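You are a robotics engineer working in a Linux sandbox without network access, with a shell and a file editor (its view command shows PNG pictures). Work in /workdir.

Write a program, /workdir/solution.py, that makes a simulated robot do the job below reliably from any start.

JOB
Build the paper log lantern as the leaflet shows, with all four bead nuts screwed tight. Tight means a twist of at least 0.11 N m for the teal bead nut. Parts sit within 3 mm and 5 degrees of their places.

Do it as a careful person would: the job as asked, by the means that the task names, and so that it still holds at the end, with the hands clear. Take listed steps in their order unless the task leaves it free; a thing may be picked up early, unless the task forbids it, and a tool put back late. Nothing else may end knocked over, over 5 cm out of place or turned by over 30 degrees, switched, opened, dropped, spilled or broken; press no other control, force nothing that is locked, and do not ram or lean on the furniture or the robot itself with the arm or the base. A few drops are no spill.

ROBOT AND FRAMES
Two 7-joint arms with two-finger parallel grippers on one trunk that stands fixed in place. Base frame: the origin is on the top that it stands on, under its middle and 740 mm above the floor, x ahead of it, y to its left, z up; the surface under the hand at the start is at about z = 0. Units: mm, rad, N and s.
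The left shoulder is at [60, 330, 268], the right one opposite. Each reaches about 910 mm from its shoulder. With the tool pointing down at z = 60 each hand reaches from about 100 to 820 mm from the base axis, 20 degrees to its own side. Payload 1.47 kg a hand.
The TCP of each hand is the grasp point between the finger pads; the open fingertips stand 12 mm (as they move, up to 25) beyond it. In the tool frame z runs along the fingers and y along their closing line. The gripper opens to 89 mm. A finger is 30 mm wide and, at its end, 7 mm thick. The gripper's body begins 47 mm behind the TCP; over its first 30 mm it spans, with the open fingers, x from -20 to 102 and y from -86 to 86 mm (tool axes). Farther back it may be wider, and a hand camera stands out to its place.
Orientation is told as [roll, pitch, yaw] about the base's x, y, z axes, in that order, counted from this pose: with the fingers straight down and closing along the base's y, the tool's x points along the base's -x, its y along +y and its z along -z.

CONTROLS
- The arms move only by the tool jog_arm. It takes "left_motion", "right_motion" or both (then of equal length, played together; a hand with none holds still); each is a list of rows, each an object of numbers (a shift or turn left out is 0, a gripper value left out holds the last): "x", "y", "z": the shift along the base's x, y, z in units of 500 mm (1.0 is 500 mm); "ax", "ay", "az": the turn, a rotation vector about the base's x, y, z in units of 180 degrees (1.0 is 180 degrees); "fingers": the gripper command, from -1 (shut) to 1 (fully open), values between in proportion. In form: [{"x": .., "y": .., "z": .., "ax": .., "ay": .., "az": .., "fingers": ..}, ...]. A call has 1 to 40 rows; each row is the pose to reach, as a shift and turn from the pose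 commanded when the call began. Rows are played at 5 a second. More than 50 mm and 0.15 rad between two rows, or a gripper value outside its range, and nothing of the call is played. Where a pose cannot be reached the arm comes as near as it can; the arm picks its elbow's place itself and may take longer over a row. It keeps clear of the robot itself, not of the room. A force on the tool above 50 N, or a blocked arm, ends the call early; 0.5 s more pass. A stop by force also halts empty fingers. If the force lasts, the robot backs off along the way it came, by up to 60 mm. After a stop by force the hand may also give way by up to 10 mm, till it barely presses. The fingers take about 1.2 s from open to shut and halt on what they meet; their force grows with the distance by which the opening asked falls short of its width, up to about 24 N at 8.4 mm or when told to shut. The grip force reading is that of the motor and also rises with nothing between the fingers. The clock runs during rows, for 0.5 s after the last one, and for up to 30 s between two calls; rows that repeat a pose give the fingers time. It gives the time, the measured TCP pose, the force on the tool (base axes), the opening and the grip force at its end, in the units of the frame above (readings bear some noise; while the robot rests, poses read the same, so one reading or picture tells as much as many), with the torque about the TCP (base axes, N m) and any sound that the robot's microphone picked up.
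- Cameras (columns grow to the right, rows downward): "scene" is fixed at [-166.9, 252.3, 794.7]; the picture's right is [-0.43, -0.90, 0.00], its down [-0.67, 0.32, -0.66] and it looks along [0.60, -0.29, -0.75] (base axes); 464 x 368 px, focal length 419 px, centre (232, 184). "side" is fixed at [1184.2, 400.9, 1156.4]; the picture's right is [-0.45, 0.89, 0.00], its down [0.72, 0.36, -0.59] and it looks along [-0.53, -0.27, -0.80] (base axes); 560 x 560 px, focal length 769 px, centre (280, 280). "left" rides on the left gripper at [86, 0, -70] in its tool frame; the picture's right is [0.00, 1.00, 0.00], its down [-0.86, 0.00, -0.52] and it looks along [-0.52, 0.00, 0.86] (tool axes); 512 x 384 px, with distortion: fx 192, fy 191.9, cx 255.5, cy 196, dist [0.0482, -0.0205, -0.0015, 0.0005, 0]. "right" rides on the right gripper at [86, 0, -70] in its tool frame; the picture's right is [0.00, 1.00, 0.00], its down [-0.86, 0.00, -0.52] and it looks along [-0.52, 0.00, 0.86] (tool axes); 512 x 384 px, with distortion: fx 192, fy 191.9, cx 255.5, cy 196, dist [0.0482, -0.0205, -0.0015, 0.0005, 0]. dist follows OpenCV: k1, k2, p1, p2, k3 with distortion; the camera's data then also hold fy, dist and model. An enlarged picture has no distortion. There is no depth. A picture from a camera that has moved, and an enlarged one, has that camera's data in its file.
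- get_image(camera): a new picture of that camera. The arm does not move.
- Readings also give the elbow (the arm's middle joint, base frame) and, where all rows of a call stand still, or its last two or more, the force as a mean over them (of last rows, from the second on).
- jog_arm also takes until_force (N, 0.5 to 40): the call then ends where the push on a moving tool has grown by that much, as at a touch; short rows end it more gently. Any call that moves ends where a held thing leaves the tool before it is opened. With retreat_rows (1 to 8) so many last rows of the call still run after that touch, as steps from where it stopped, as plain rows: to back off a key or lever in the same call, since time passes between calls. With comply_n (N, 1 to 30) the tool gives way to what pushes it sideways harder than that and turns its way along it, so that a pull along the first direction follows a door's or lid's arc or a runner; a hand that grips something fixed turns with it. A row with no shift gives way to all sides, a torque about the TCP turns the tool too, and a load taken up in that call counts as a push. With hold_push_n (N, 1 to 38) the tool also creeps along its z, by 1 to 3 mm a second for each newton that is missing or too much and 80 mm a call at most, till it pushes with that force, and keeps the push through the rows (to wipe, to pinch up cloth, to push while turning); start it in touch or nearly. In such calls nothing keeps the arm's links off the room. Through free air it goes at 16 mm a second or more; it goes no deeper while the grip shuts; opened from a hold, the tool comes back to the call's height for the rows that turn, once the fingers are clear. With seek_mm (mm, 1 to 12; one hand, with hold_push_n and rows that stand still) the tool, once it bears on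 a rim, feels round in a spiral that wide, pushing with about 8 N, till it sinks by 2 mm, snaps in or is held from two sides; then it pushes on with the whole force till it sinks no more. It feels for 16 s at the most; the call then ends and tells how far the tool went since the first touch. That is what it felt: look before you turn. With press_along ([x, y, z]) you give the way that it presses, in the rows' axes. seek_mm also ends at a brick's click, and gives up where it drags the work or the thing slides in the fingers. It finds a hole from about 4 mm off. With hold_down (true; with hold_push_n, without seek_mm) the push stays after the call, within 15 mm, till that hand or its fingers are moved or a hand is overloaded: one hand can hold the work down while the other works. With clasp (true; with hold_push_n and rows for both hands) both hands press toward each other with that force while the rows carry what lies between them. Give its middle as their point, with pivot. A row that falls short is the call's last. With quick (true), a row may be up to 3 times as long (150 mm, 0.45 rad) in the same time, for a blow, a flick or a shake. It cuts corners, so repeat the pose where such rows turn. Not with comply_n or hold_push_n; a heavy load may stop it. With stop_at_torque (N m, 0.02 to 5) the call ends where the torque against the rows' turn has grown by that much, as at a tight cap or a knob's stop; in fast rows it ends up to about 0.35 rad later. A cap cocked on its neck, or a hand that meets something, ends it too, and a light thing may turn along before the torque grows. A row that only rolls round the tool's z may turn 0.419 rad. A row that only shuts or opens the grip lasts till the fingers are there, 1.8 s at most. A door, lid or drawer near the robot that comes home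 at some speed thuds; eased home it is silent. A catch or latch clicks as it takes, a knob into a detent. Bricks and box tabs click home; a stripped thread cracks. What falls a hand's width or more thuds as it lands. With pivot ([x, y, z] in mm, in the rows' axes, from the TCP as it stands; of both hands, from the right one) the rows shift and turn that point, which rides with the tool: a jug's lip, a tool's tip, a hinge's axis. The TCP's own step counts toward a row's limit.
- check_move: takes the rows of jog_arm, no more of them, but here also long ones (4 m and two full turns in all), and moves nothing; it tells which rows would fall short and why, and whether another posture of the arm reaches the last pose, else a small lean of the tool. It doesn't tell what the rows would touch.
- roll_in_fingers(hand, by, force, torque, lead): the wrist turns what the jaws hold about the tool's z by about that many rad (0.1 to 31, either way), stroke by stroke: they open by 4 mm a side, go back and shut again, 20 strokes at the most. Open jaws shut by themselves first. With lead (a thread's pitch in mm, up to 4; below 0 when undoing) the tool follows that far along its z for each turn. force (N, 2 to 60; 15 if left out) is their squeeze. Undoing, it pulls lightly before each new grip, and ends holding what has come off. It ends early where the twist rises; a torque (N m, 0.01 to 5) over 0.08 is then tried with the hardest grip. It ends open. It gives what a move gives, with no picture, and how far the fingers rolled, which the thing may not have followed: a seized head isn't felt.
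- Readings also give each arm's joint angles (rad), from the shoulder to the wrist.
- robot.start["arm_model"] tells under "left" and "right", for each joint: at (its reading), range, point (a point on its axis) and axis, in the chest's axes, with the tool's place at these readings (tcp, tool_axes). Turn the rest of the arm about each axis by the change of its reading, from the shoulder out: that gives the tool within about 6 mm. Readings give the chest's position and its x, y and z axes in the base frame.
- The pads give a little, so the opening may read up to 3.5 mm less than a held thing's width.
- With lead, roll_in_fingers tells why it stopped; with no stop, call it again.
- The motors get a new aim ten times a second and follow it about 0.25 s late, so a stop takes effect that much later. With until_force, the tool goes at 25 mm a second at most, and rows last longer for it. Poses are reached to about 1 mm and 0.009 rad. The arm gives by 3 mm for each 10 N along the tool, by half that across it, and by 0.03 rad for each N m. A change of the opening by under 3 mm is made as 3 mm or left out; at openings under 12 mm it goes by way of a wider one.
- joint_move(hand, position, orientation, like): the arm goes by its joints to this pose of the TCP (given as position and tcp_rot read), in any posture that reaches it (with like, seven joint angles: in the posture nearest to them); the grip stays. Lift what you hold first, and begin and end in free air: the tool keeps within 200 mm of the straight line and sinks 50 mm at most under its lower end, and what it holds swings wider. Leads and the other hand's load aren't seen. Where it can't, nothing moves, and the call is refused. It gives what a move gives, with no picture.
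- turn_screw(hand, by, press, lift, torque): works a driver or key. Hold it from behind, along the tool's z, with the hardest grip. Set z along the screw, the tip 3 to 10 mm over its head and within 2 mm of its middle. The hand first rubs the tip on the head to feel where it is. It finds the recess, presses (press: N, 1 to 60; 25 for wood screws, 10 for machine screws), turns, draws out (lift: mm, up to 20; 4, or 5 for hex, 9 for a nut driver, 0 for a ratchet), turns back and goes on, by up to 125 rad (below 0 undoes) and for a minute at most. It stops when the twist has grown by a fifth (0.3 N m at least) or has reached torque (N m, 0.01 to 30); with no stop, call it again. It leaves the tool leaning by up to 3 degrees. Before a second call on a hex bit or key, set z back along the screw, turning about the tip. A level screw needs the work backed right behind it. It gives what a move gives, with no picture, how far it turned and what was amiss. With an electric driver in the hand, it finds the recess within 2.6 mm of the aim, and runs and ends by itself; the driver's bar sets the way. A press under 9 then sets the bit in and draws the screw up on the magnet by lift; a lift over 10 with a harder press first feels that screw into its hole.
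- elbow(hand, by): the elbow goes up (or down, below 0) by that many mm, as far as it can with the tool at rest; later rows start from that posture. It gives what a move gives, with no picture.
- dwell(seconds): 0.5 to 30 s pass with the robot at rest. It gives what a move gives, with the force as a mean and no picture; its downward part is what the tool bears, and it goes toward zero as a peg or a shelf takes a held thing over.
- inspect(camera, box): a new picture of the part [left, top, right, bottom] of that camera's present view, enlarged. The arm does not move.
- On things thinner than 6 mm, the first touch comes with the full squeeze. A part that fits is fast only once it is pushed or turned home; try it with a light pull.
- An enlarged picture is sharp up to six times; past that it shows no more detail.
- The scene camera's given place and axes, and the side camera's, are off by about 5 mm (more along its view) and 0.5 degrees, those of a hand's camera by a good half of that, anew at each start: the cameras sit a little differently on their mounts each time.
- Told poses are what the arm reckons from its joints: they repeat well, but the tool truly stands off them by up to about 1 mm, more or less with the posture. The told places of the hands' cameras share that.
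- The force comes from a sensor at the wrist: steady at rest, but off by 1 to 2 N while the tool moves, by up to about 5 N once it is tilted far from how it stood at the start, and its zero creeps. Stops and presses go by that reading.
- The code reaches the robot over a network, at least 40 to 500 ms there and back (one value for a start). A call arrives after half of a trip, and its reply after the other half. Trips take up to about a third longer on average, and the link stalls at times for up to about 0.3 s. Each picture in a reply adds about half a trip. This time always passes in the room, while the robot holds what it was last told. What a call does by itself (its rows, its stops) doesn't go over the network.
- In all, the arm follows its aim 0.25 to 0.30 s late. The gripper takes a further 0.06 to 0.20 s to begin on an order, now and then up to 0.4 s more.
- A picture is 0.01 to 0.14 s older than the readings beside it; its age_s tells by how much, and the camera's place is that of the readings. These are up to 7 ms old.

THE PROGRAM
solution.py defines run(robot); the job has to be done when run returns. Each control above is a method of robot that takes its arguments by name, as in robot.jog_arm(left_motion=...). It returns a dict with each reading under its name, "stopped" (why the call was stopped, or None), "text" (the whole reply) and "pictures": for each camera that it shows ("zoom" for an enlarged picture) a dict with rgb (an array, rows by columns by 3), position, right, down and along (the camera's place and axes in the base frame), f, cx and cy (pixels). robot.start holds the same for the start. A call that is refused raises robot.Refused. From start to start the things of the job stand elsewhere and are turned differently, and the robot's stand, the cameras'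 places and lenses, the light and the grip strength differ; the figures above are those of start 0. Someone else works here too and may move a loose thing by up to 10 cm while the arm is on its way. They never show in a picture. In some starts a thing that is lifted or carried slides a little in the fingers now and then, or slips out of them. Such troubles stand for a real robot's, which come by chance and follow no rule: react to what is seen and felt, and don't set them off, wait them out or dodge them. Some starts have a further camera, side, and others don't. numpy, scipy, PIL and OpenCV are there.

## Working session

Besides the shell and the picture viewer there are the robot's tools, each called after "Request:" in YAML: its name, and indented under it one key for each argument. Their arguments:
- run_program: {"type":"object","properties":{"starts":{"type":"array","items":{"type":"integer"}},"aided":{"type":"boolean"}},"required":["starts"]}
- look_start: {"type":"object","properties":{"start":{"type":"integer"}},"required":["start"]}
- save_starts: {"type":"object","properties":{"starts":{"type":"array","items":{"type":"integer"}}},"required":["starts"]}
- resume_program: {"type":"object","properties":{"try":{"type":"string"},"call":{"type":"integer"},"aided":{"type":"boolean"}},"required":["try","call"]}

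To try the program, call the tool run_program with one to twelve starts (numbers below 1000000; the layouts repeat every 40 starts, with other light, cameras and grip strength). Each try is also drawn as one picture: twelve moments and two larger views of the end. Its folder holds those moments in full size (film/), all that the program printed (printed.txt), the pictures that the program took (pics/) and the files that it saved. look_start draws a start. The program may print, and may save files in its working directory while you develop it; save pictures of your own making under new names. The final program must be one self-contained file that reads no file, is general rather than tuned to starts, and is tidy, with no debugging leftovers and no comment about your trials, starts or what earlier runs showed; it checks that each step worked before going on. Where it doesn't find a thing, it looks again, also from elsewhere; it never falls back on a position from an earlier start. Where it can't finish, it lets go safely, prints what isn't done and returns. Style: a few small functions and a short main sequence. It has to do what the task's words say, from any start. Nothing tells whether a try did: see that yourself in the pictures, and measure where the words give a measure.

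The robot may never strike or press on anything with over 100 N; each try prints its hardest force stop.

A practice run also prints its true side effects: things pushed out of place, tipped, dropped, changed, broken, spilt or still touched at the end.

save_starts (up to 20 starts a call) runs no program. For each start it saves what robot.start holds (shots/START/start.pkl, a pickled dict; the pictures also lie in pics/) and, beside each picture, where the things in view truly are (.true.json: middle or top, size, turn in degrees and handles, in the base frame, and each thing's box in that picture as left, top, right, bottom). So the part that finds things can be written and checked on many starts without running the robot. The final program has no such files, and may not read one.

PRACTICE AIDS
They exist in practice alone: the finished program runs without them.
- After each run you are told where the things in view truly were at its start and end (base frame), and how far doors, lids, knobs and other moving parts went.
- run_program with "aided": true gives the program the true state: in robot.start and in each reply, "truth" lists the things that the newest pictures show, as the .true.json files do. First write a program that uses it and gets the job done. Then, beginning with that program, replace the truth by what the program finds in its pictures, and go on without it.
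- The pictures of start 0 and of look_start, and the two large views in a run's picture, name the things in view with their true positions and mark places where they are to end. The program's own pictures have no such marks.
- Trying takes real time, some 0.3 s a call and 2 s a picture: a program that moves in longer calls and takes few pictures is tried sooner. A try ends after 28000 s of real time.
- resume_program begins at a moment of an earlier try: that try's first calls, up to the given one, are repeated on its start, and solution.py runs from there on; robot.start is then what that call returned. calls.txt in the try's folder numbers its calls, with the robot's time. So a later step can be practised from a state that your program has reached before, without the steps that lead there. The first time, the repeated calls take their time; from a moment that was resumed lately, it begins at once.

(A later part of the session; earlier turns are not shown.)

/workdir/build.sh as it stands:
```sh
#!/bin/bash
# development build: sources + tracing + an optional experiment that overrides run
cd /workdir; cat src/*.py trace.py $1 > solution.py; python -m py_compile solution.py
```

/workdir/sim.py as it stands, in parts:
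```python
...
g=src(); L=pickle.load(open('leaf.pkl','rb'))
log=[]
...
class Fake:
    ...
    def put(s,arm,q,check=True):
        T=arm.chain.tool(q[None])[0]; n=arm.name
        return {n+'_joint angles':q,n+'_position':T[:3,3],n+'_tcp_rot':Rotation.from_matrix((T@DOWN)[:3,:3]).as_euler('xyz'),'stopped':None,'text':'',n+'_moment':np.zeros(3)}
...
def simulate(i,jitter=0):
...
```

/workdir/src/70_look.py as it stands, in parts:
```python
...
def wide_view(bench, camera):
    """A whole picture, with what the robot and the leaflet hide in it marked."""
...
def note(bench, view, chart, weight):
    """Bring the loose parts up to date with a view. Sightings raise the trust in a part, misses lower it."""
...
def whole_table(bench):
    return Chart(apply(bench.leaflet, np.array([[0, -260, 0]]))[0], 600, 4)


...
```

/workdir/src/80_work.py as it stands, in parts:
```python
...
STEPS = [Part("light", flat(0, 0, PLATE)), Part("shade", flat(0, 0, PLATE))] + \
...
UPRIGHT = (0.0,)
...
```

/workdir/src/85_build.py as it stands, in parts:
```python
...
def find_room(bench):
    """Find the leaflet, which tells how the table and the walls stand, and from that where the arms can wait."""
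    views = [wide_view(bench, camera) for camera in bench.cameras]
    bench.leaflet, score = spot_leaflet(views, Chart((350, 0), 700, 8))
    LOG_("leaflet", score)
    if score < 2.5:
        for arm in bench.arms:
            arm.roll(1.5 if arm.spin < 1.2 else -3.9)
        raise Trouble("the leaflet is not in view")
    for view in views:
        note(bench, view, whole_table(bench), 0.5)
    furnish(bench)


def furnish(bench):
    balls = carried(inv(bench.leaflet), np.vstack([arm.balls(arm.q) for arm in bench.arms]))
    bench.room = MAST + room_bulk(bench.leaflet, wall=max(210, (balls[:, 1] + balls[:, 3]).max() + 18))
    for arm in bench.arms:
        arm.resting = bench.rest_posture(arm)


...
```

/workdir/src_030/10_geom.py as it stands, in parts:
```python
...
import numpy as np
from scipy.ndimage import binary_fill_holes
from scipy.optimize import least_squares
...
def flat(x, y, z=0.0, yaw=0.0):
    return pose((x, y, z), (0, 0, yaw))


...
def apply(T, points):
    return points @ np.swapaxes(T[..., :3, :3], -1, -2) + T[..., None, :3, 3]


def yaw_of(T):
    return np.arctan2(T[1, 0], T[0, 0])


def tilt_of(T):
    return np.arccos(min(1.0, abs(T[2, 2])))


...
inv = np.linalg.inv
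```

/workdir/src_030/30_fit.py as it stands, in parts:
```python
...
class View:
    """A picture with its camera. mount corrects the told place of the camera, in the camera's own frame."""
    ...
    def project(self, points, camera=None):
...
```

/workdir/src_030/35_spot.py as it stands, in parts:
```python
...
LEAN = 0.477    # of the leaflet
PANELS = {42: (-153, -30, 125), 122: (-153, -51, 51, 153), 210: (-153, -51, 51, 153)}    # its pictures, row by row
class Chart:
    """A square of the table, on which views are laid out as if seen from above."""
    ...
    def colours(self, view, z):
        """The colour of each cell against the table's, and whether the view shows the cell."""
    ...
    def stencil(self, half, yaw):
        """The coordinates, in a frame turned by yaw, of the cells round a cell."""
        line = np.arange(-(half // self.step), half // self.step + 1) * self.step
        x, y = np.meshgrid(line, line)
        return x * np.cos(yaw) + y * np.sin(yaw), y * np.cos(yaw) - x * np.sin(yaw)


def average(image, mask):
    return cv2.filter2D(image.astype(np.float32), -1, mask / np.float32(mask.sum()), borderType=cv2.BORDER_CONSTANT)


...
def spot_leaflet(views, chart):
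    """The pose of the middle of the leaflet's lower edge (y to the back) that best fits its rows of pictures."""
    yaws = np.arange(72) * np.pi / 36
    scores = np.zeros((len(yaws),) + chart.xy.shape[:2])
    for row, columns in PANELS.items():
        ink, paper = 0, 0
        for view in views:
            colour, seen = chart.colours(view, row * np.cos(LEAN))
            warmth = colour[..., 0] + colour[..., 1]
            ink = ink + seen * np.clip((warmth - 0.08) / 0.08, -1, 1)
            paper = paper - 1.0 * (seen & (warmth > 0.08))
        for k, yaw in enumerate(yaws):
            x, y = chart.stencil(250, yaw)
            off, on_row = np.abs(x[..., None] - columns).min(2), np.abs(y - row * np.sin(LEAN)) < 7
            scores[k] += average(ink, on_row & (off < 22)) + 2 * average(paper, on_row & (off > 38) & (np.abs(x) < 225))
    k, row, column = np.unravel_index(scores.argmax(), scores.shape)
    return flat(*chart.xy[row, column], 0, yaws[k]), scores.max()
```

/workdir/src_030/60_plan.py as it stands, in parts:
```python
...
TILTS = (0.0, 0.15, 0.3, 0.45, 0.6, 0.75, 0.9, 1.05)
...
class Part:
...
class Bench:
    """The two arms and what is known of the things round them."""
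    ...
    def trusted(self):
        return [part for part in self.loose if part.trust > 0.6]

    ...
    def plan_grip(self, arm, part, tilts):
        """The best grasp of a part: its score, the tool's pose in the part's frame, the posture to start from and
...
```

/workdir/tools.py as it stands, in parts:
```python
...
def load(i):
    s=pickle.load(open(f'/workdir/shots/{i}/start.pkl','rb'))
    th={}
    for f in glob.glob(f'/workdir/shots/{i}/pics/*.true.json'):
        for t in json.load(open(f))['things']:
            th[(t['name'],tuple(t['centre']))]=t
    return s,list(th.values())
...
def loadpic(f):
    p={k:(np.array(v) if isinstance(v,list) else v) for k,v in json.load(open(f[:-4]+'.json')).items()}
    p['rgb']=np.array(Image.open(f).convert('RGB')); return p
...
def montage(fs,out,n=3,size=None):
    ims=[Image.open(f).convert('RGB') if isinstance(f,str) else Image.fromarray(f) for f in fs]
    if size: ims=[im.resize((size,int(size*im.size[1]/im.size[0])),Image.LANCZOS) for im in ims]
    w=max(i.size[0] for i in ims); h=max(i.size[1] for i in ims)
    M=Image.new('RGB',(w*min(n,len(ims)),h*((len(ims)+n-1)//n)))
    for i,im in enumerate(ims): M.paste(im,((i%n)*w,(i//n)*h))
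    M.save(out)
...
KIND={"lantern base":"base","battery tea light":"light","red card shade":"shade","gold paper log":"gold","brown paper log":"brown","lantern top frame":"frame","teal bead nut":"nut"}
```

Request:
save_starts:
  starts: [160,161,162,163,164,165,166,167,168,169,170,171,172,173,174,175,176,177,178,179]

```text
shots/160: start.pkl, pics/000_scene.true.json, pics/000_right.true.json, pics/000_left.true.json, pics/000_side.true.json
shots/161: start.pkl, pics/000_scene.true.json, pics/000_right.true.json, pics/000_left.true.json, pics/000_side.true.json
shots/162: start.pkl, pics/000_scene.true.json, pics/000_right.true.json, pics/000_left.true.json, pics/000_side.true.json
shots/163: start.pkl, pics/000_scene.true.json, pics/000_right.true.json, pics/000_left.true.json, pics/000_side.true.json
shots/164: start.pkl, pics/000_scene.true.json, pics/000_right.true.json, pics/000_left.true.json, pics/000_side.true.json
shots/165: start.pkl, pics/000_scene.true.json, pics/000_right.true.json, pics/000_left.true.json, pics/000_side.true.json
shots/166: start.pkl, pics/000_scene.true.json, pics/000_right.true.json, pics/000_left.true.json, pics/000_side.true.json
shots/167: start.pkl, pics/000_scene.true.json, pics/000_right.true.json, pics/000_left.true.json, pics/000_side.true.json
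shots/168: start.pkl, pics/000_scene.true.json, pics/000_right.true.json, pics/000_left.true.json, pics/000_side.true.json
shots/169: start.pkl, pics/000_scene.true.json, pics/000_right.true.json, pics/000_left.true.json, pics/000_side.true.json
shots/170: start.pkl, pics/000_scene.true.json, pics/000_right.true.json, pics/000_left.true.json, pics/000_side.true.json
shots/171: start.pkl, pics/000_scene.true.json, pics/000_right.true.json, pics/000_left.true.json, pics/000_side.true.json
shots/172: start.pkl, pics/000_scene.true.json, pics/000_right.true.json, pics/000_left.true.json, pics/000_side.true.json
shots/173: start.pkl, pics/000_scene.true.json, pics/000_right.true.json, pics/000_left.true.json, pics/000_side.true.json
shots/174: start.pkl, pics/000_scene.true.json, pics/000_right.true.json, pics/000_left.true.json, pics/000_side.true.json
shots/175: start.pkl, pics/000_scene.true.json, pics/000_right.true.json, pics/000_left.true.json, pics/000_side.true.json
shots/176: start.pkl, pics/000_scene.true.json, pics/000_right.true.json, pics/000_left.true.json, pics/000_side.true.json
shots/177: start.pkl, pics/000_scene.true.json, pics/000_right.true.json, pics/000_left.true.json, pics/000_side.true.json
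shots/178: start.pkl, pics/000_scene.true.json, pics/000_right.true.json, pics/000_left.true.json, pics/000_side.true.json
shots/179: start.pkl, pics/000_scene.true.json, pics/000_right.true.json, pics/000_left.true.json, pics/000_side.true.json
```

Request:
save_starts:
  starts: [180,181,182,183,184,185,186,187,188,189,190,191,192,193,194,195,196,197,198,199]

```text
shots/180: start.pkl, pics/000_scene.true.json, pics/000_right.true.json, pics/000_left.true.json, pics/000_side.true.json
shots/181: start.pkl, pics/000_scene.true.json, pics/000_right.true.json, pics/000_left.true.json, pics/000_side.true.json
shots/182: start.pkl, pics/000_scene.true.json, pics/000_right.true.json, pics/000_left.true.json, pics/000_side.true.json
shots/183: start.pkl, pics/000_scene.true.json, pics/000_right.true.json, pics/000_left.true.json, pics/000_side.true.json
shots/184: start.pkl, pics/000_scene.true.json, pics/000_right.true.json, pics/000_left.true.json, pics/000_side.true.json
shots/185: start.pkl, pics/000_scene.true.json, pics/000_right.true.json, pics/000_left.true.json, pics/000_side.true.json
shots/186: start.pkl, pics/000_scene.true.json, pics/000_right.true.json, pics/000_left.true.json, pics/000_side.true.json
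shots/187: start.pkl, pics/000_scene.true.json, pics/000_right.true.json, pics/000_left.true.json, pics/000_side.true.json
shots/188: start.pkl, pics/000_scene.true.json, pics/000_right.true.json, pics/000_left.true.json, pics/000_side.true.json
shots/189: start.pkl, pics/000_scene.true.json, pics/000_right.true.json, pics/000_left.true.json, pics/000_side.true.json
shots/190: start.pkl, pics/000_scene.true.json, pics/000_right.true.json, pics/000_left.true.json, pics/000_side.true.json
shots/191: start.pkl, pics/000_scene.true.json, pics/000_right.true.json, pics/000_left.true.json, pics/000_side.true.json
shots/192: start.pkl, pics/000_scene.true.json, pics/000_right.true.json, pics/000_left.true.json, pics/000_side.true.json
shots/193: start.pkl, pics/000_scene.true.json, pics/000_right.true.json, pics/000_left.true.json, pics/000_side.true.json
shots/194: start.pkl, pics/000_scene.true.json, pics/000_right.true.json, pics/000_left.true.json, pics/000_side.true.json
shots/195: start.pkl, pics/000_scene.true.json, pics/000_right.true.json, pics/000_left.true.json, pics/000_side.true.json
shots/196: start.pkl, pics/000_scene.true.json, pics/000_right.true.json, pics/000_left.true.json, pics/000_side.true.json
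shots/197: start.pkl, pics/000_scene.true.json, pics/000_right.true.json, pics/000_left.true.json, pics/000_side.true.json
shots/198: start.pkl, pics/000_scene.true.json, pics/000_right.true.json, pics/000_left.true.json, pics/000_side.true.json
shots/199: start.pkl, pics/000_scene.true.json, pics/000_right.true.json, pics/000_left.true.json, pics/000_side.true.json
```

```bash
cd /workdir && cat > t29.py <<'E'
from sim import *
import sim
from multiprocessing import Pool
def one(i):
    s,th=load(i); f=Fake(s); b=f.b=Bench(f); f.get_image=lambda camera:s; t0=time.time()
    sc=[]; g['LOG_']=lambda *a: (sc.append(a[1]) if a[0]=='leaflet' else log.append(a) if a[0] in('FETCH','TROUBLE') else None)
    try: find_room(b)
    except Trouble as e: return f'{i} {e} {sc}'
    d=inv(L[i%40])@b.leaflet
    ph=[(p.kind,round(float(p.trust),1),(inv(b.leaflet)@p.T)[:2,3].round().tolist()) for p in b.loose if min([np.linalg.norm(p.T[:2,3]-t['centre'][:2]) for t in th if KIND[t['name']]==p.kind],default=99)>=30]
    out=f'{i} leaf {sc[0]:.1f} {d[:2,3].round()} {np.degrees(yaw_of(d)):.0f} ph {ph} trusted {len(b.trusted())}'
    L[i]=b.leaflet
    b,ok,old,miss=simulate(i)
    seq=''.join((a[2][0].upper() if a[4]>1 else a[2][0]) for a in log if a[0]=='FETCH')
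    return out+f" {'OK' if ok else 'FAIL at %d'%len(b.built)} {seq} {miss} {sorted({str(a[1:]) for a in log if a[0]!='FETCH'})[:3]} {time.time()-t0:.0f}s"
if __name__=='__main__':
    for r in Pool(2).imap(one,eval(sys.argv[1])): print(r,flush=True)
E
sed -i 's/^    g\[.missing.\]=lambda b:\[\]/    g["missing"]=lambda b:[]; g["sighting"]=lambda b,a,st,*r: None if r[0]>0.5 else b.base.T@st.T/' sim.py; OMP_NUM_THREADS=1 timeout 570 python t29.py '[79]+list(range(160,172))'
```

```text
79 leaf 6.8 [-8. -8.] 0 ph [] trusted 14 OK rrrrrllrrrrrrllllrr [] [] 42s
160 leaf 7.5 [8. 0.] 5 ph [('light', 0.2, [-314.0, -638.0])] trusted 16 OK rrrrrrlllllllllr [] [] 31smultiprocessing.pool.RemoteTraceback: 
"""
Traceback (most recent call last):
  File "/workdir/t29.py", line 10, in one
    ph=[(p.kind,round(float(p.trust),1),(inv(b.leaflet)@p.T)[:2,3].round().tolist()) for p in b.loose if min([np.linalg.norm(p.T[:2,3]-t['centre'][:2]) for t in th if KIND[t['name']]==p.kind],default=99)>=30]
                                                                                                                                                                       ~~~~^^^^^^^^^^^
KeyError: 'leaflet'
"""

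The above exception was the direct cause of the following exception:

Traceback (most recent call last):
  File "/workdir/t29.py", line 17, in <module>
    for r in Pool(2).imap(one,eval(sys.argv[1])): print(r,flush=True)
             ~~~~~~~~~~~~^^^^^^^^^^^^^^^^^^^^^^^
KeyError: 'leaflet'
```

```bash
cd /workdir && python - <<'E'
from tools import *
import collections
c=collections.Counter()
for i in range(160,200):
    s,th=load(i)
    for t in th:
        if t['name'] not in KIND: c[t['name']]+=1; print(i,t)
print(c)
E
sed -i "s/            th\[(t\['name'\],tuple(t\['centre'\]))\]=t/            if t['name'] in KIND: th[(t['name'],tuple(t['centre']))]=t/" tools.py; OMP_NUM_THREADS=1 timeout 570 python t29.py 'list(range(161,185))'
```

```text
161 {'name': 'leaflet', 'centre': [624.0, 200.0, 133.0], 'size': [420.0, 193.0, 265.0], 'yaw': -89.0, 'tilt': 0, 'foot_top_z': [0.0, 265.0], 'box': [-20, 183, 234, 385]}
Counter({'leaflet': 1})
161 leaf 7.0 [0. 8.] 0 ph [] trusted 13 OK lllllllllllllllll ['brown'] [] 28s
162 leaf 7.9 [0. 0.] 0 ph [] trusted 13 OK lrrrrrrlrlrrrrrrrr [] [] 31s
163 leaf 7.0 [0. 8.] 0 ph [] trusted 15 OK llllllrrrrrrrrll [] [] 22s
164 leaf 7.6 [0. 0.] -0 ph [('light', 0.2, [-287.0, -608.0])] trusted 14 OK rrllrrrllllllllllr [] [] 27s
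165 leaf 7.4 [5. 6.] 5 ph [('shade', 0.5, [206.0, -110.0]), ('brown', 0.2, [297.0, -229.0])] trusted 10 OK llllllllrrrrrllll [] [] 30s
166 leaf 9.1 [0. 0.] 0 ph [] trusted 15 OK rrlllllllrrrrrrll [] [] 24s
167 leaf 4.8 [ 0. -0.] -0 ph [] trusted 11 OK lllllrlllrlrlllllll [] [] 44s
168 leaf 8.2 [0. 8.] 0 ph [('brown', 0.3, [36.0, -240.0]), ('brown', 0.2, [-20.0, -300.0]), ('brown', 0.2, [256.0, -304.0]), ('brown', 0.2, [264.0, -368.0])] trusted 16 OK lrrrrlllllrrrrrrr [] [] 26s
169 leaf 3.6 [-13. -22.] -5 ph [] trusted 14 OK lllllrllrlllllll [] [] 23s
170 leaf 8.0 [0. 8.] 0 ph [] trusted 15 OK rlllllrrlllrrrrrl [] [] 27s
171 leaf 8.0 [8. 8.] 0 ph [] trusted 14 OK lllllrrrrllrrrrlllrl [] [] 43s
172 leaf 7.8 [8. 0.] 5 ph [] trusted 16 OK lrrrrrlllllllll [] [] 26s
173 leaf 8.7 [ 0. -8.] 0 ph [('gold', 0.2, [-80.0, -344.0]), ('brown', 0.2, [216.0, -344.0])] trusted 15 OK rllllllrrllrrrrr [] [] 24s
174 leaf 7.8 [0. 0.] 0 ph [] trusted 14 OK llllllllrrrrrlllllrl [] [] 36s
175 leaf 8.2 [8. 0.] 0 ph [] trusted 16 OK rrrrlllllrrrllllrrr [] [] 34s
176 leaf 6.7 [0. 0.] -0 ph [] trusted 15 OK llrrlllllllrrrrrr [] [] 33s
177 leaf 7.1 [-8.  8.] 0 ph [] trusted 15 OK lllllllrrrrlllllll [] [] 43s
178 leaf 6.7 [6. 6.] -0 ph [] trusted 15 OK llllllrlllllrlllllrl [] [] 85s
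179 leaf 3.2 [ 0. 24.] 0 ph [('frame', 0.4, [28.0, -92.0]), ('brown', 0.4, [312.0, -216.0])] trusted 12 OK rlllllrlllrrrrlll [] [] 44s
180 leaf 7.1 [-8.  0.] 0 ph [('brown', 0.2, [324.0, -176.0])] trusted 15 OK rrrrrrrrrlllllllrrr [] [] 48s
181 leaf 8.8 [0. 0.] -0 ph [] trusted 15 OK llllllllrlllllllrl [] [] 58s
182 leaf 8.6 [-8.  0.] 0 ph [] trusted 14 OK rrrrrrllllrrrrrlll [] [] 48s
183 leaf 6.8 [ 8. -1.] -0 ph [] trusted 13 OK lllrlrrlrrrrrrllrrl [] [] 62s
184 leaf 7.4 [-8.  0.] 0 ph [] trusted 15 OK rllllllllrrrllllllll [] [] 55s
```

```bash
cd /workdir && python - <<'E'
from tools import *
ims=[]
for i in (169,179):
    s,th=load(i); print(list(s['pictures']))
    ims+=[p['rgb'] for p in s['pictures'].values()]
montage(ims,'/tmp/a.png',4,400)
E
OMP_NUM_THREADS=1 timeout 570 python t29.py 'list(range(185,200))'
```

```text
['scene', 'right', 'left', 'side']
['scene', 'right', 'left', 'side']
185 leaf 6.9 [0. 0.] 0 ph [] trusted 14 OK rrrlllllrrrllllllll [] [] 54s
186 leaf 6.8 [ 8. -8.] 0 ph [] trusted 16 OK llllllrllllllllll [] [] 47s
187 leaf 8.2 [0. 0.] 0 ph [] trusted 15 OK rllrrrrrllllllllr [] [] 42s
188 leaf 6.6 [-8.  0.] 0 ph [] trusted 14 OK rrrrrrrlllrrrlllll [] [] 52s
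189 leaf 6.2 [ 0. -8.] 0 ph [] trusted 16 OK lllrrrrrrrrlllllr [] [] 42s
190 leaf 7.2 [-16.   0.] 0 ph [] trusted 11 OK rrllrrrrrrrrrrrrlll [] [] 49s
191 leaf 6.4 [-0.  8.] 0 ph [('light', 0.4, [-580.0, 120.0])] trusted 13 OK lrrrllrrrrlllllrll [] [] 54s
192 leaf 8.7 [16.  8.] 0 ph [] trusted 16 OK llrrlllllrlllrrrrlll [] [] 65s
193 leaf 7.9 [11.  0.] -0 ph [('brown', 0.2, [201.0, -274.0])] trusted 13 OK lllllrlllrllllllll [] [] 68s
194 leaf 8.5 [ 8. -8.] 0 ph [] trusted 14 OK lllllllrlllllllrr [] [] 42s
195 leaf 6.9 [ 0. -8.] 0 ph [] trusted 15 OK rlllllllllrrrrrlrr [] [] 45s
196 leaf 7.6 [ 0. 16.] 5 ph [] trusted 15 OK rrrrrrllllllllrrr [] [] 42s
197 leaf 8.8 [0. 0.] 0 ph [] trusted 16 OK lllrllrlrlllrrrrlrl [] [] 62s
198 leaf 6.4 [-6. -6.] 0 ph [] trusted 14 OK rrrrrrrlrrrrrrrrr [] [] 47s
199 leaf 7.0 [0. 8.] 0 ph [] trusted 15 OK rrrrrrlrrrrrrrlllrr [] [] 58s
```

View /tmp/a.png

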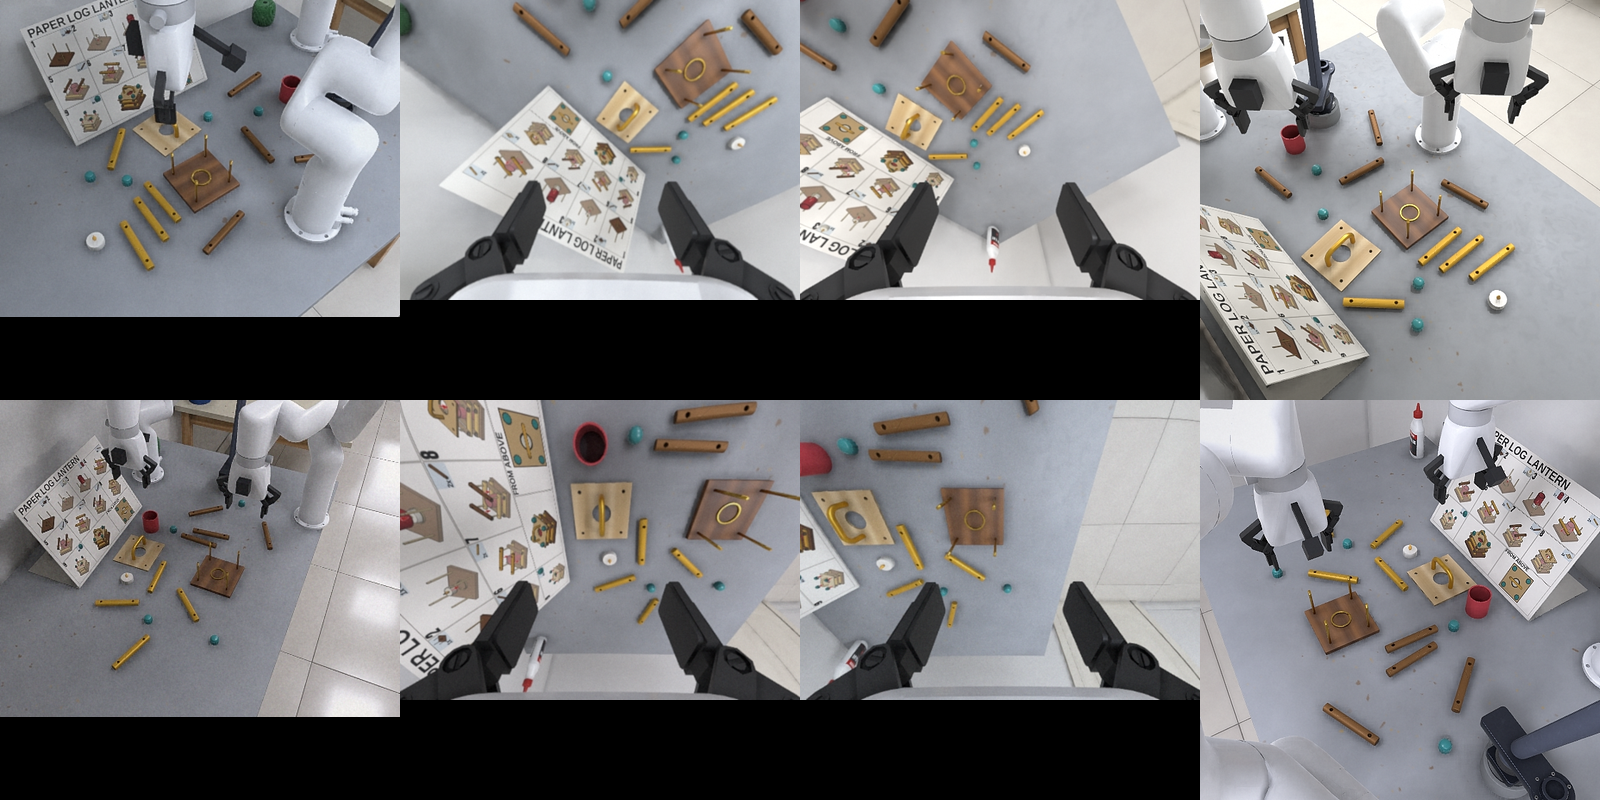

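```bash
cd /workdir && cat > t30.py <<'E'
from sim import *
from multiprocessing import Pool
from scipy.ndimage import percentile_filter
def spot2(views, chart, pct):
    yaws = np.arange(72) * np.pi / 36
    scores = np.zeros((len(yaws),) + chart.xy.shape[:2])
    for row, columns in PANELS.items():
        ink, paper = 0, 0
        for view in views:
            colour, seen = chart.colours(view, row * np.cos(LEAN))
            warmth = (colour[..., 0] + colour[..., 1])*seen
            if pct: warmth -= percentile_filter(warmth, pct, 13).clip(0, 0.15)
            ink = ink + seen * np.clip((warmth - 0.08) / 0.08, -1, 1)
            paper = paper - 1.0 * (seen & (warmth > 0.08))
        for k, yaw in enumerate(yaws):
            x, y = chart.stencil(250, yaw)
            off, on_row = np.abs(x[..., None] - columns).min(2), np.abs(y - row * np.sin(LEAN)) < 7
            scores[k] += average(ink, on_row & (off < 22)) + 2 * average(paper, on_row & (off > 38) & (np.abs(x) < 225))
    k, row, column = np.unravel_index(scores.argmax(), scores.shape)
    far=np.linalg.norm(chart.xy-chart.xy[row,column],axis=2)>50
    return flat(*chart.xy[row, column], 0, yaws[k]), scores.max(), scores.max(0)[far].max()
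def one(i):
    s,th=load(i); f=Fake(s); b=f.b=Bench(f); f.get_image=lambda camera:s
    views=[wide_view(b,c) for c in b.cameras]; out=[i,len(views)]
    for vs in (views,views[:3]):
      for pct in (0,25):
        T,sc,second=spot2(vs,Chart((350,0),700,8),pct); d=inv(L[i%40])@T
        out+=[round(sc,1),round(second,1),round(np.linalg.norm(d[:2,3]))]
    return out
if __name__=='__main__':
    R=np.array(Pool(2).map(one,eval(sys.argv[1])),float); np.set_printoptions(suppress=True,linewidth=150)
    print(R[np.argsort(R[:,8])][:10]); print(R[np.argsort(R[:,11])][:6]); print(R.min(0),R.max(0),np.median(R,0),sep='\n')
E
OMP_NUM_THREADS=1 timeout 570 python t30.py 'list(range(160,200))+list(range(40))'
```

```text
[[  3.    4.    5.2   0.7   0.    5.3   0.8   0.    3.1   0.6  11.    3.1   0.9   8. ]
 [179.    4.    3.2   0.7  24.    3.3   0.8  16.    3.3   0.9  29.    2.9   0.8  29. ]
 [188.    4.    6.6   0.5   8.    6.5   0.8   8.    3.9   0.6   8.    3.7   0.5   8. ]
 [ 38.    4.    5.5   0.9   0.    6.    0.7   0.    4.2   0.8   8.    4.6   0.7   0. ]
 [161.    4.    7.    0.6   8.    7.    0.6   8.    4.4   1.1   8.    4.5   0.8   8. ]
 [  9.    4.    6.8   0.5   0.    7.5   0.6  16.    4.7   0.8   0.    5.5   0.7   8. ]
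 [ 36.    4.    6.9   1.7   0.    6.9   1.3   0.    4.8   1.1   8.    4.7   0.9   8. ]
 [163.    4.    7.    1.6   8.    7.    1.2   8.    4.8   1.3   8.    5.    1.    8. ]
 [190.    4.    7.2   2.3  16.    7.7   1.6  16.    4.9   1.7  16.    5.    1.2  16. ]
 [ 39.    4.    7.2   1.7   0.    7.1   1.4   0.    4.9   1.3   8.    4.8   1.1   8. ]]
[[179.    4.    3.2   0.7  24.    3.3   0.8  16.    3.3   0.9  29.    2.9   0.8  29. ]
 [  3.    4.    5.2   0.7   0.    5.3   0.8   0.    3.1   0.6  11.    3.1   0.9   8. ]
 [188.    4.    6.6   0.5   8.    6.5   0.8   8.    3.9   0.6   8.    3.7   0.5   8. ]
 [161.    4.    7.    0.6   8.    7.    0.6   8.    4.4   1.1   8.    4.5   0.8   8. ]
 [ 38.    4.    5.5   0.9   0.    6.    0.7   0.    4.2   0.8   8.    4.6   0.7   0. ]
 [ 36.    4.    6.9   1.7   0.    6.9   1.3   0.    4.8   1.1   8.    4.7   0.9   8. ]]
[0.  4.  3.2 0.3 0.  3.3 0.3 0.  3.1 0.4 0.  2.9 0.5 0. ]
[199.    4.    9.4   3.1  25.    9.5   2.6  24.    7.4   2.1  29.    7.2   1.7  29. ]
[99.5   4.    7.45  1.1   0.    7.75  1.    0.    5.5   1.1   8.    5.7   0.9   8.  ]
```

```bash
cd /workdir && cat > t31.py <<'E'
from t30 import *
ims=[]
for i in (179,19):
    s,th=load(i); f=Fake(s); b=f.b=Bench(f); f.get_image=lambda camera:s
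    views=[wide_view(b,c) for c in b.cameras]
    T=spot2(views,Chart((350,0),700,8),25)[0]; print(T[:2,3],np.degrees(yaw_of(T)))
    for v in views:
        im=v.rgb.copy()
        for TT,c in ((T,(255,0,0)),(L[19],(0,0,255))):
            pts=np.array([(x,r*np.sin(LEAN),r*np.cos(LEAN)) for r,cs in PANELS.items() for x in cs]+[(-210,0,0),(210,0,0)])
            for u in v.project(apply(TT,pts)): cv2.circle(im,tuple(int(a) for a in u),3,c,-1)
        ims.append(im)
montage(ims,'/tmp/a.png',4,480)
E
python t31.py
```

```text
[ 458. -260.] 180.0
[ 458. -244.] 180.0
```

View /tmp/a.png

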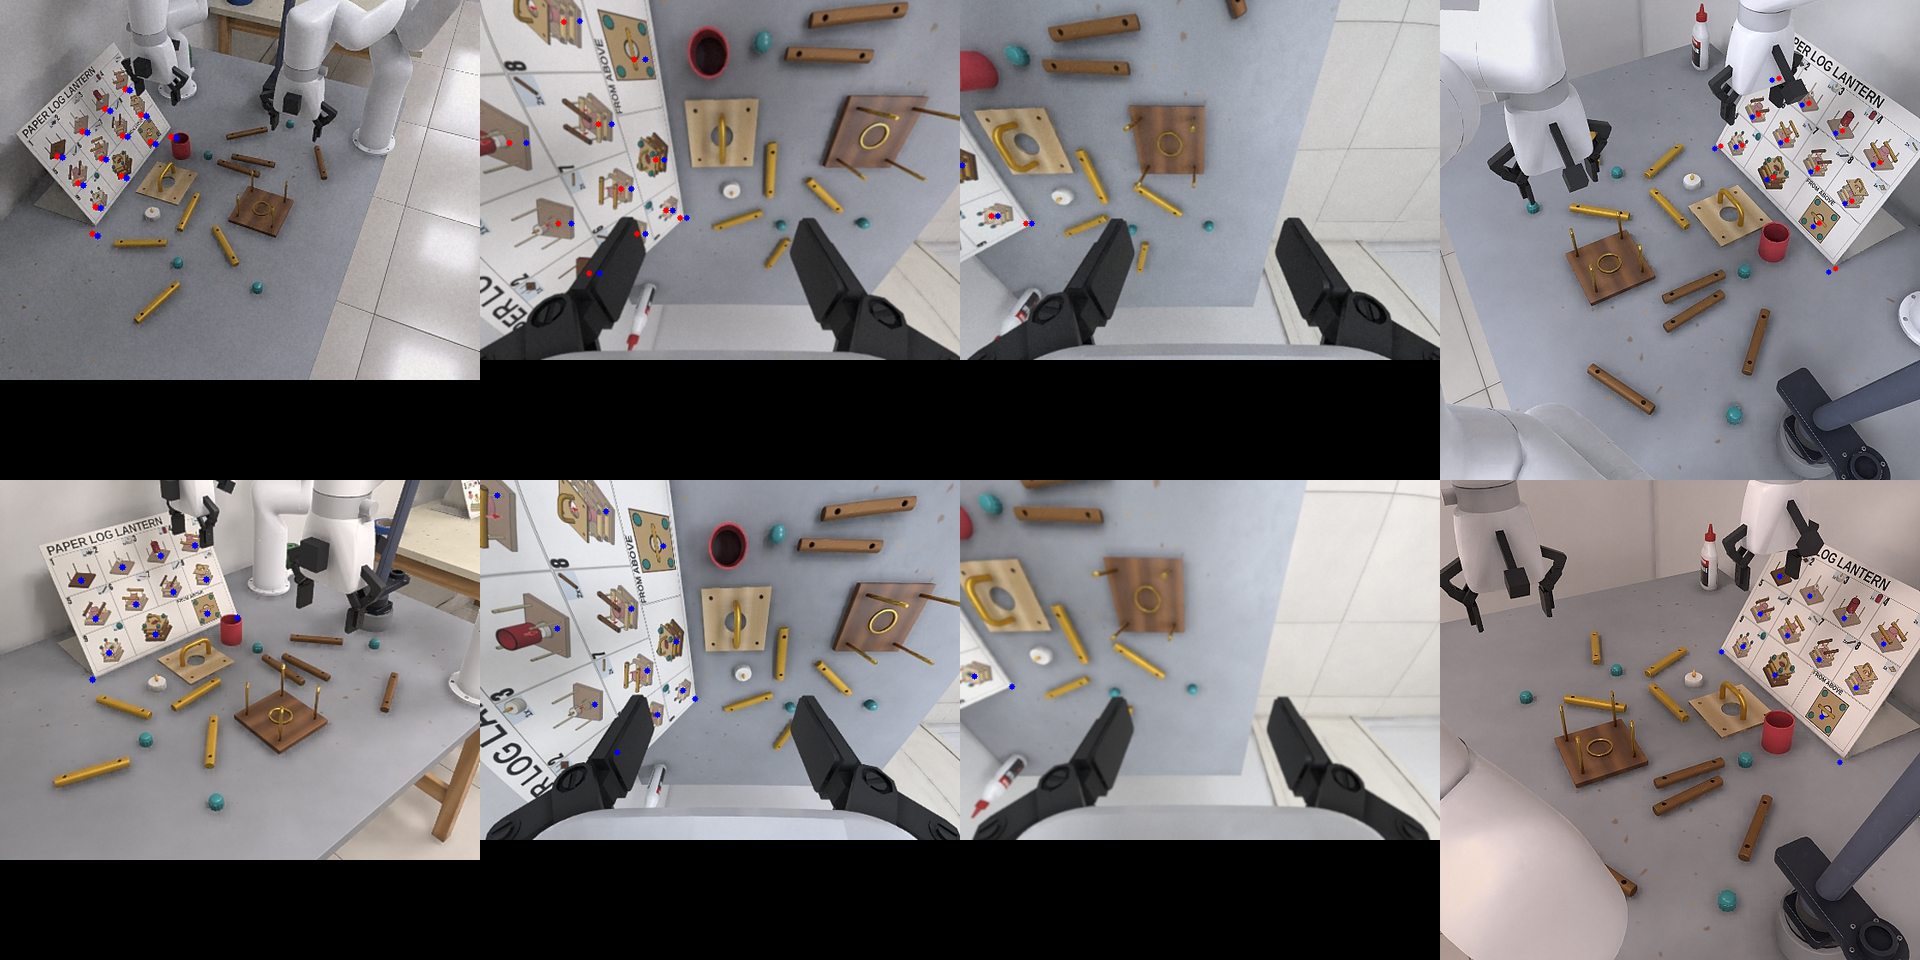

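```bash
cd /workdir && python - <<'E'
def sub(f,a,b):
    s=open(f).read(); assert s.count(a)==1,(f,a,s.count(a)); open(f,'w').write(s.replace(a,b))
sub('src/10_geom.py','import binary_fill_holes','import binary_fill_holes, percentile_filter')
sub('src/35_spot.py','''            warmth = colour[..., 0] + colour[..., 1]
''','''            warmth = seen * (colour[..., 0] + colour[..., 1])
            warmth -= percentile_filter(warmth, 25, 13).clip(0, 0.15)
''')
sub('src/85_build.py','score < 2.5','score < 2')
E
ls runs/030_start118/film runs/029_start42/film 2>/dev/null | head -20; ls runs | grep -E "start(2|38|42|78|82|122)$"; python -c "
from PIL import Image
im=Image.open('/workdir/runs/030_start122/film.png'); print(im.size); w,h=im.size; im.crop((0,int(h*0.55),w,h)).save('/tmp/a.png')"
```

```text
runs/030_start118/film:
00_0s.png
01_56s.png
02_105s.png
03_214s.png
04_334s.png
05_503s.png
06_680s.png
07_810s.png
08_960s.png
09_1243s.png
10_1427s.png
11_1727s.png
023_start42
024_start42
027_start78
027_start82
030_start122
(1280, 1000)
```

View /tmp/a.png

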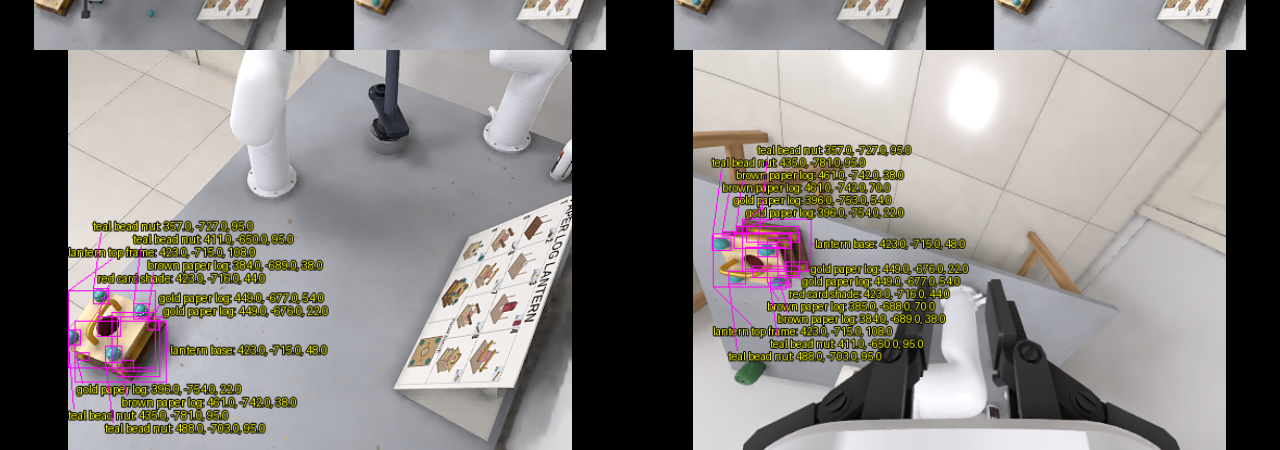

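```bash
cd /workdir && python - <<'E'
import glob,re
for d in sorted(glob.glob('runs/02[3-9]*')+glob.glob('runs/030*')):
    try: L=open(d+'/trace.txt').read().split('\n')
    except: continue
    last=None;nf=0
    for k,l in enumerate(L):
        if l.startswith('FETCH'): last=k;nf+=1
        if l.startswith('TROUBLE') and ('left the tool' in l or 'not in the fingers' in l or 'shifted' in l):
            calls=[x for x in L[last:k] if x.startswith('  [')]
            shut=[j for j,x in enumerate(calls) if re.search(r'w=[\d.]+/(\d\d|[4-9])\.',x)]
            seq=[('J' if 'joint_move' in x else 'j') for x in calls[shut[0]+1:]] if shut else []
            print(d[5:],nf,L[last].split()[1],''.join(seq),l[8:45],re.search(r'p=\[.*?\]',calls[-1]).group(0))
E
```

```text
023_start41 20 nut jJ the arm did not get to its place (sto p=[444.6, 555.2, 189.0]
023_start45 2 shade jJjjjjjjjjjjjjjjjj the shade has shifted in the fingers p=[301.7, 204.6, 189.9]
023_start54 13 gold j the hand did not get to its place (st p=[817.0, -21.9, 65.1]
023_start54 14 gold j the hand did not get to its place (st p=[806.9, -31.8, 82.1]
023_start54 15 gold j the hand did not get to its place (st p=[808.5, -31.6, 62.1]Traceback (most recent call last):
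  File "<stdin>", line 12, in <module>
TypeError: list indices must be integers or slices, not NoneType
```

```bash
cd /workdir && python - <<'E'
import glob,re
for d in sorted(glob.glob('runs/02[4-9]*')+glob.glob('runs/030*')):
    try: L=open(d+'/trace.txt').read().split('\n')
    except: continue
    last=None;nf=0
    for k,l in enumerate(L):
        if l.startswith('FETCH'): last=k;nf+=1
        if last and l.startswith('TROUBLE') and ('left the tool' in l or 'not in the fingers' in l or 'shifted' in l):
            calls=[x for x in L[last:k] if x.startswith('  [')]
            shut=[j for j,x in enumerate(calls) if re.search(r'w=[\d.]+/(\d\d|[4-9])\.',x)]
            seq=[('J' if 'joint_move' in x else 'j') for x in calls[shut[0]+1:]] if shut else []
            print(d[5:],nf,L[last].split()[1],''.join(seq),l[8:35],re.search(r'p=\[.*?\]',calls[-1]).group(0), calls[-1].split()[0])
E
```

```text
026_start1000 31 nut j the hand did not get to its p=[315.2, -63.7, 95.8] [1538.1]
027_start58 10 brown jJJJ the arm did not get to its  p=[476.7, 195.7, 195.1] [577.3]
027_start58 20 frame j the hand did not get to its p=[378.4, 117.0, 153.9] [1014.3]
027_start61 6 brown jJJJJJJJj the brown log has shifted i p=[449.9, 680.0, 189.8] [339.8]
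027_start61 17 nut jJJJJJJJ the arm did not get to its  p=[494.6, 511.4, 188.7] [1059.5]
027_start77 16 nut j the hand did not get to its p=[465.0, -42.0, 99.9] [892.4]
027_start77 18 nut jJJJ the arm did not get to its  p=[528.6, 110.0, 244.7] [1110.0]
027_start81 17 nut jJJJJJJJ the arm did not get to its  p=[538.0, 562.4, 214.8] [1129.6]
027_start82 16 frame jJJJJJj the top frame has shifted i p=[348.6, -671.8, 190.1] [841.2]
028_start29 2 gold j the hand did not get to its p=[762.4, 65.5, 104.2] [142.3]
028_start94 1 gold j the hand did not get to its p=[828.4, 95.7, 54.3] [80.3]
029_start74 7 brown jJ the arm did not get to its  p=[299.6, -179.1, 179.5] [318.8]
030_start113 9 gold j the gold log is not in the  p=[656.3, 297.1, 176.6] [476.4]
030_start118 7 gold jJ the arm did not get to its  p=[389.7, -152.0, 181.3] [435.7]
030_start122 3 shade j the hand did not get to its p=[582.7, -526.6, 177.1] [226.5]
030_start122 10 gold jJJJ the arm did not get to its  p=[419.8, -56.3, 183.3] [544.4]
030_start85 13 nut j the hand did not get to its p=[230.3, -9.7, 143.8] [595.7]
030_start88 9 brown j the hand did not get to its p=[248.3, -360.2, 89.0] [495.9]
```

```bash
cd /workdir && ./build.sh && cat > t32.py <<'E'
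from sim import *
s,th=load(38); f=Fake(s); b=f.b=Bench(f); b.leaflet=L[38]
for t in th:
    if t['centre'][:2] in ([231,-478],[541,-388],[410,-131]) or 'nut' in t['name']:
        p=Part(KIND[t['name']],flat(*t['centre'][:2],0,np.radians(t['yaw']))); b.loose.append(p); p.trust=1
furnish(b)
b.base=Part('base',flat(391,-703,0,np.radians(60))); b.built=STEPS[:6]
for a in b.arms: b.readings.update(f.put(a,a.resting)); a.aim=a.tool
for n in ('277_right','291_left','301_right'):
    note(b,View(loadpic(f'runs/030_start118/pics/{n}.png')),whole_table(b),.7)
    print([(p.kind,p.T[:3,3].round().tolist(),round(p.trust,1)) for p in b.loose if p.kind=='gold'])
p=[p for p in b.loose if p.kind=='gold' and p.T[2,3]>0][0]
for roll in (0,1.57):
    p.roll=roll
    print([(lambda r:r and (round(r[0],1),r[1][:3,3].round().tolist(),round(tilt_of(r[1]),2)))(b.plan_grip(a,p,tilts)) for a in b.arms for tilts in (UPRIGHT,TILTS)])
E
python t32.py
```

```text
[('gold', [390.0, -188.0, 6.0], np.float32(0.6))]
[('gold', [402.0, -180.0, 6.0], 1.0), ('gold', [170.0, -188.0, 0.0], np.float32(0.5))]
[('gold', [390.0, -180.0, 6.0], 1.0), ('gold', [170.0, -188.0, 0.0], 1.0)]
[(np.float64(5.4), [0.0, 0.0, 26.0], np.float64(0.0)), (np.float64(5.6), [1.0, -1.0, 29.0], np.float64(0.15)), (np.float64(5.5), [0.0, 0.0, 26.0], np.float64(0.0)), (np.float64(5.5), [0.0, 0.0, 26.0], np.float64(0.0))]
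[(np.float64(5.4), [0.0, 0.0, 26.0], np.float64(0.0)), (np.float64(5.6), [1.0, -1.0, 29.0], np.float64(0.15)), (np.float64(5.5), [0.0, 0.0, 26.0], np.float64(0.0)), (np.float64(5.5), [0.0, 0.0, 26.0], np.float64(0.0))]
```

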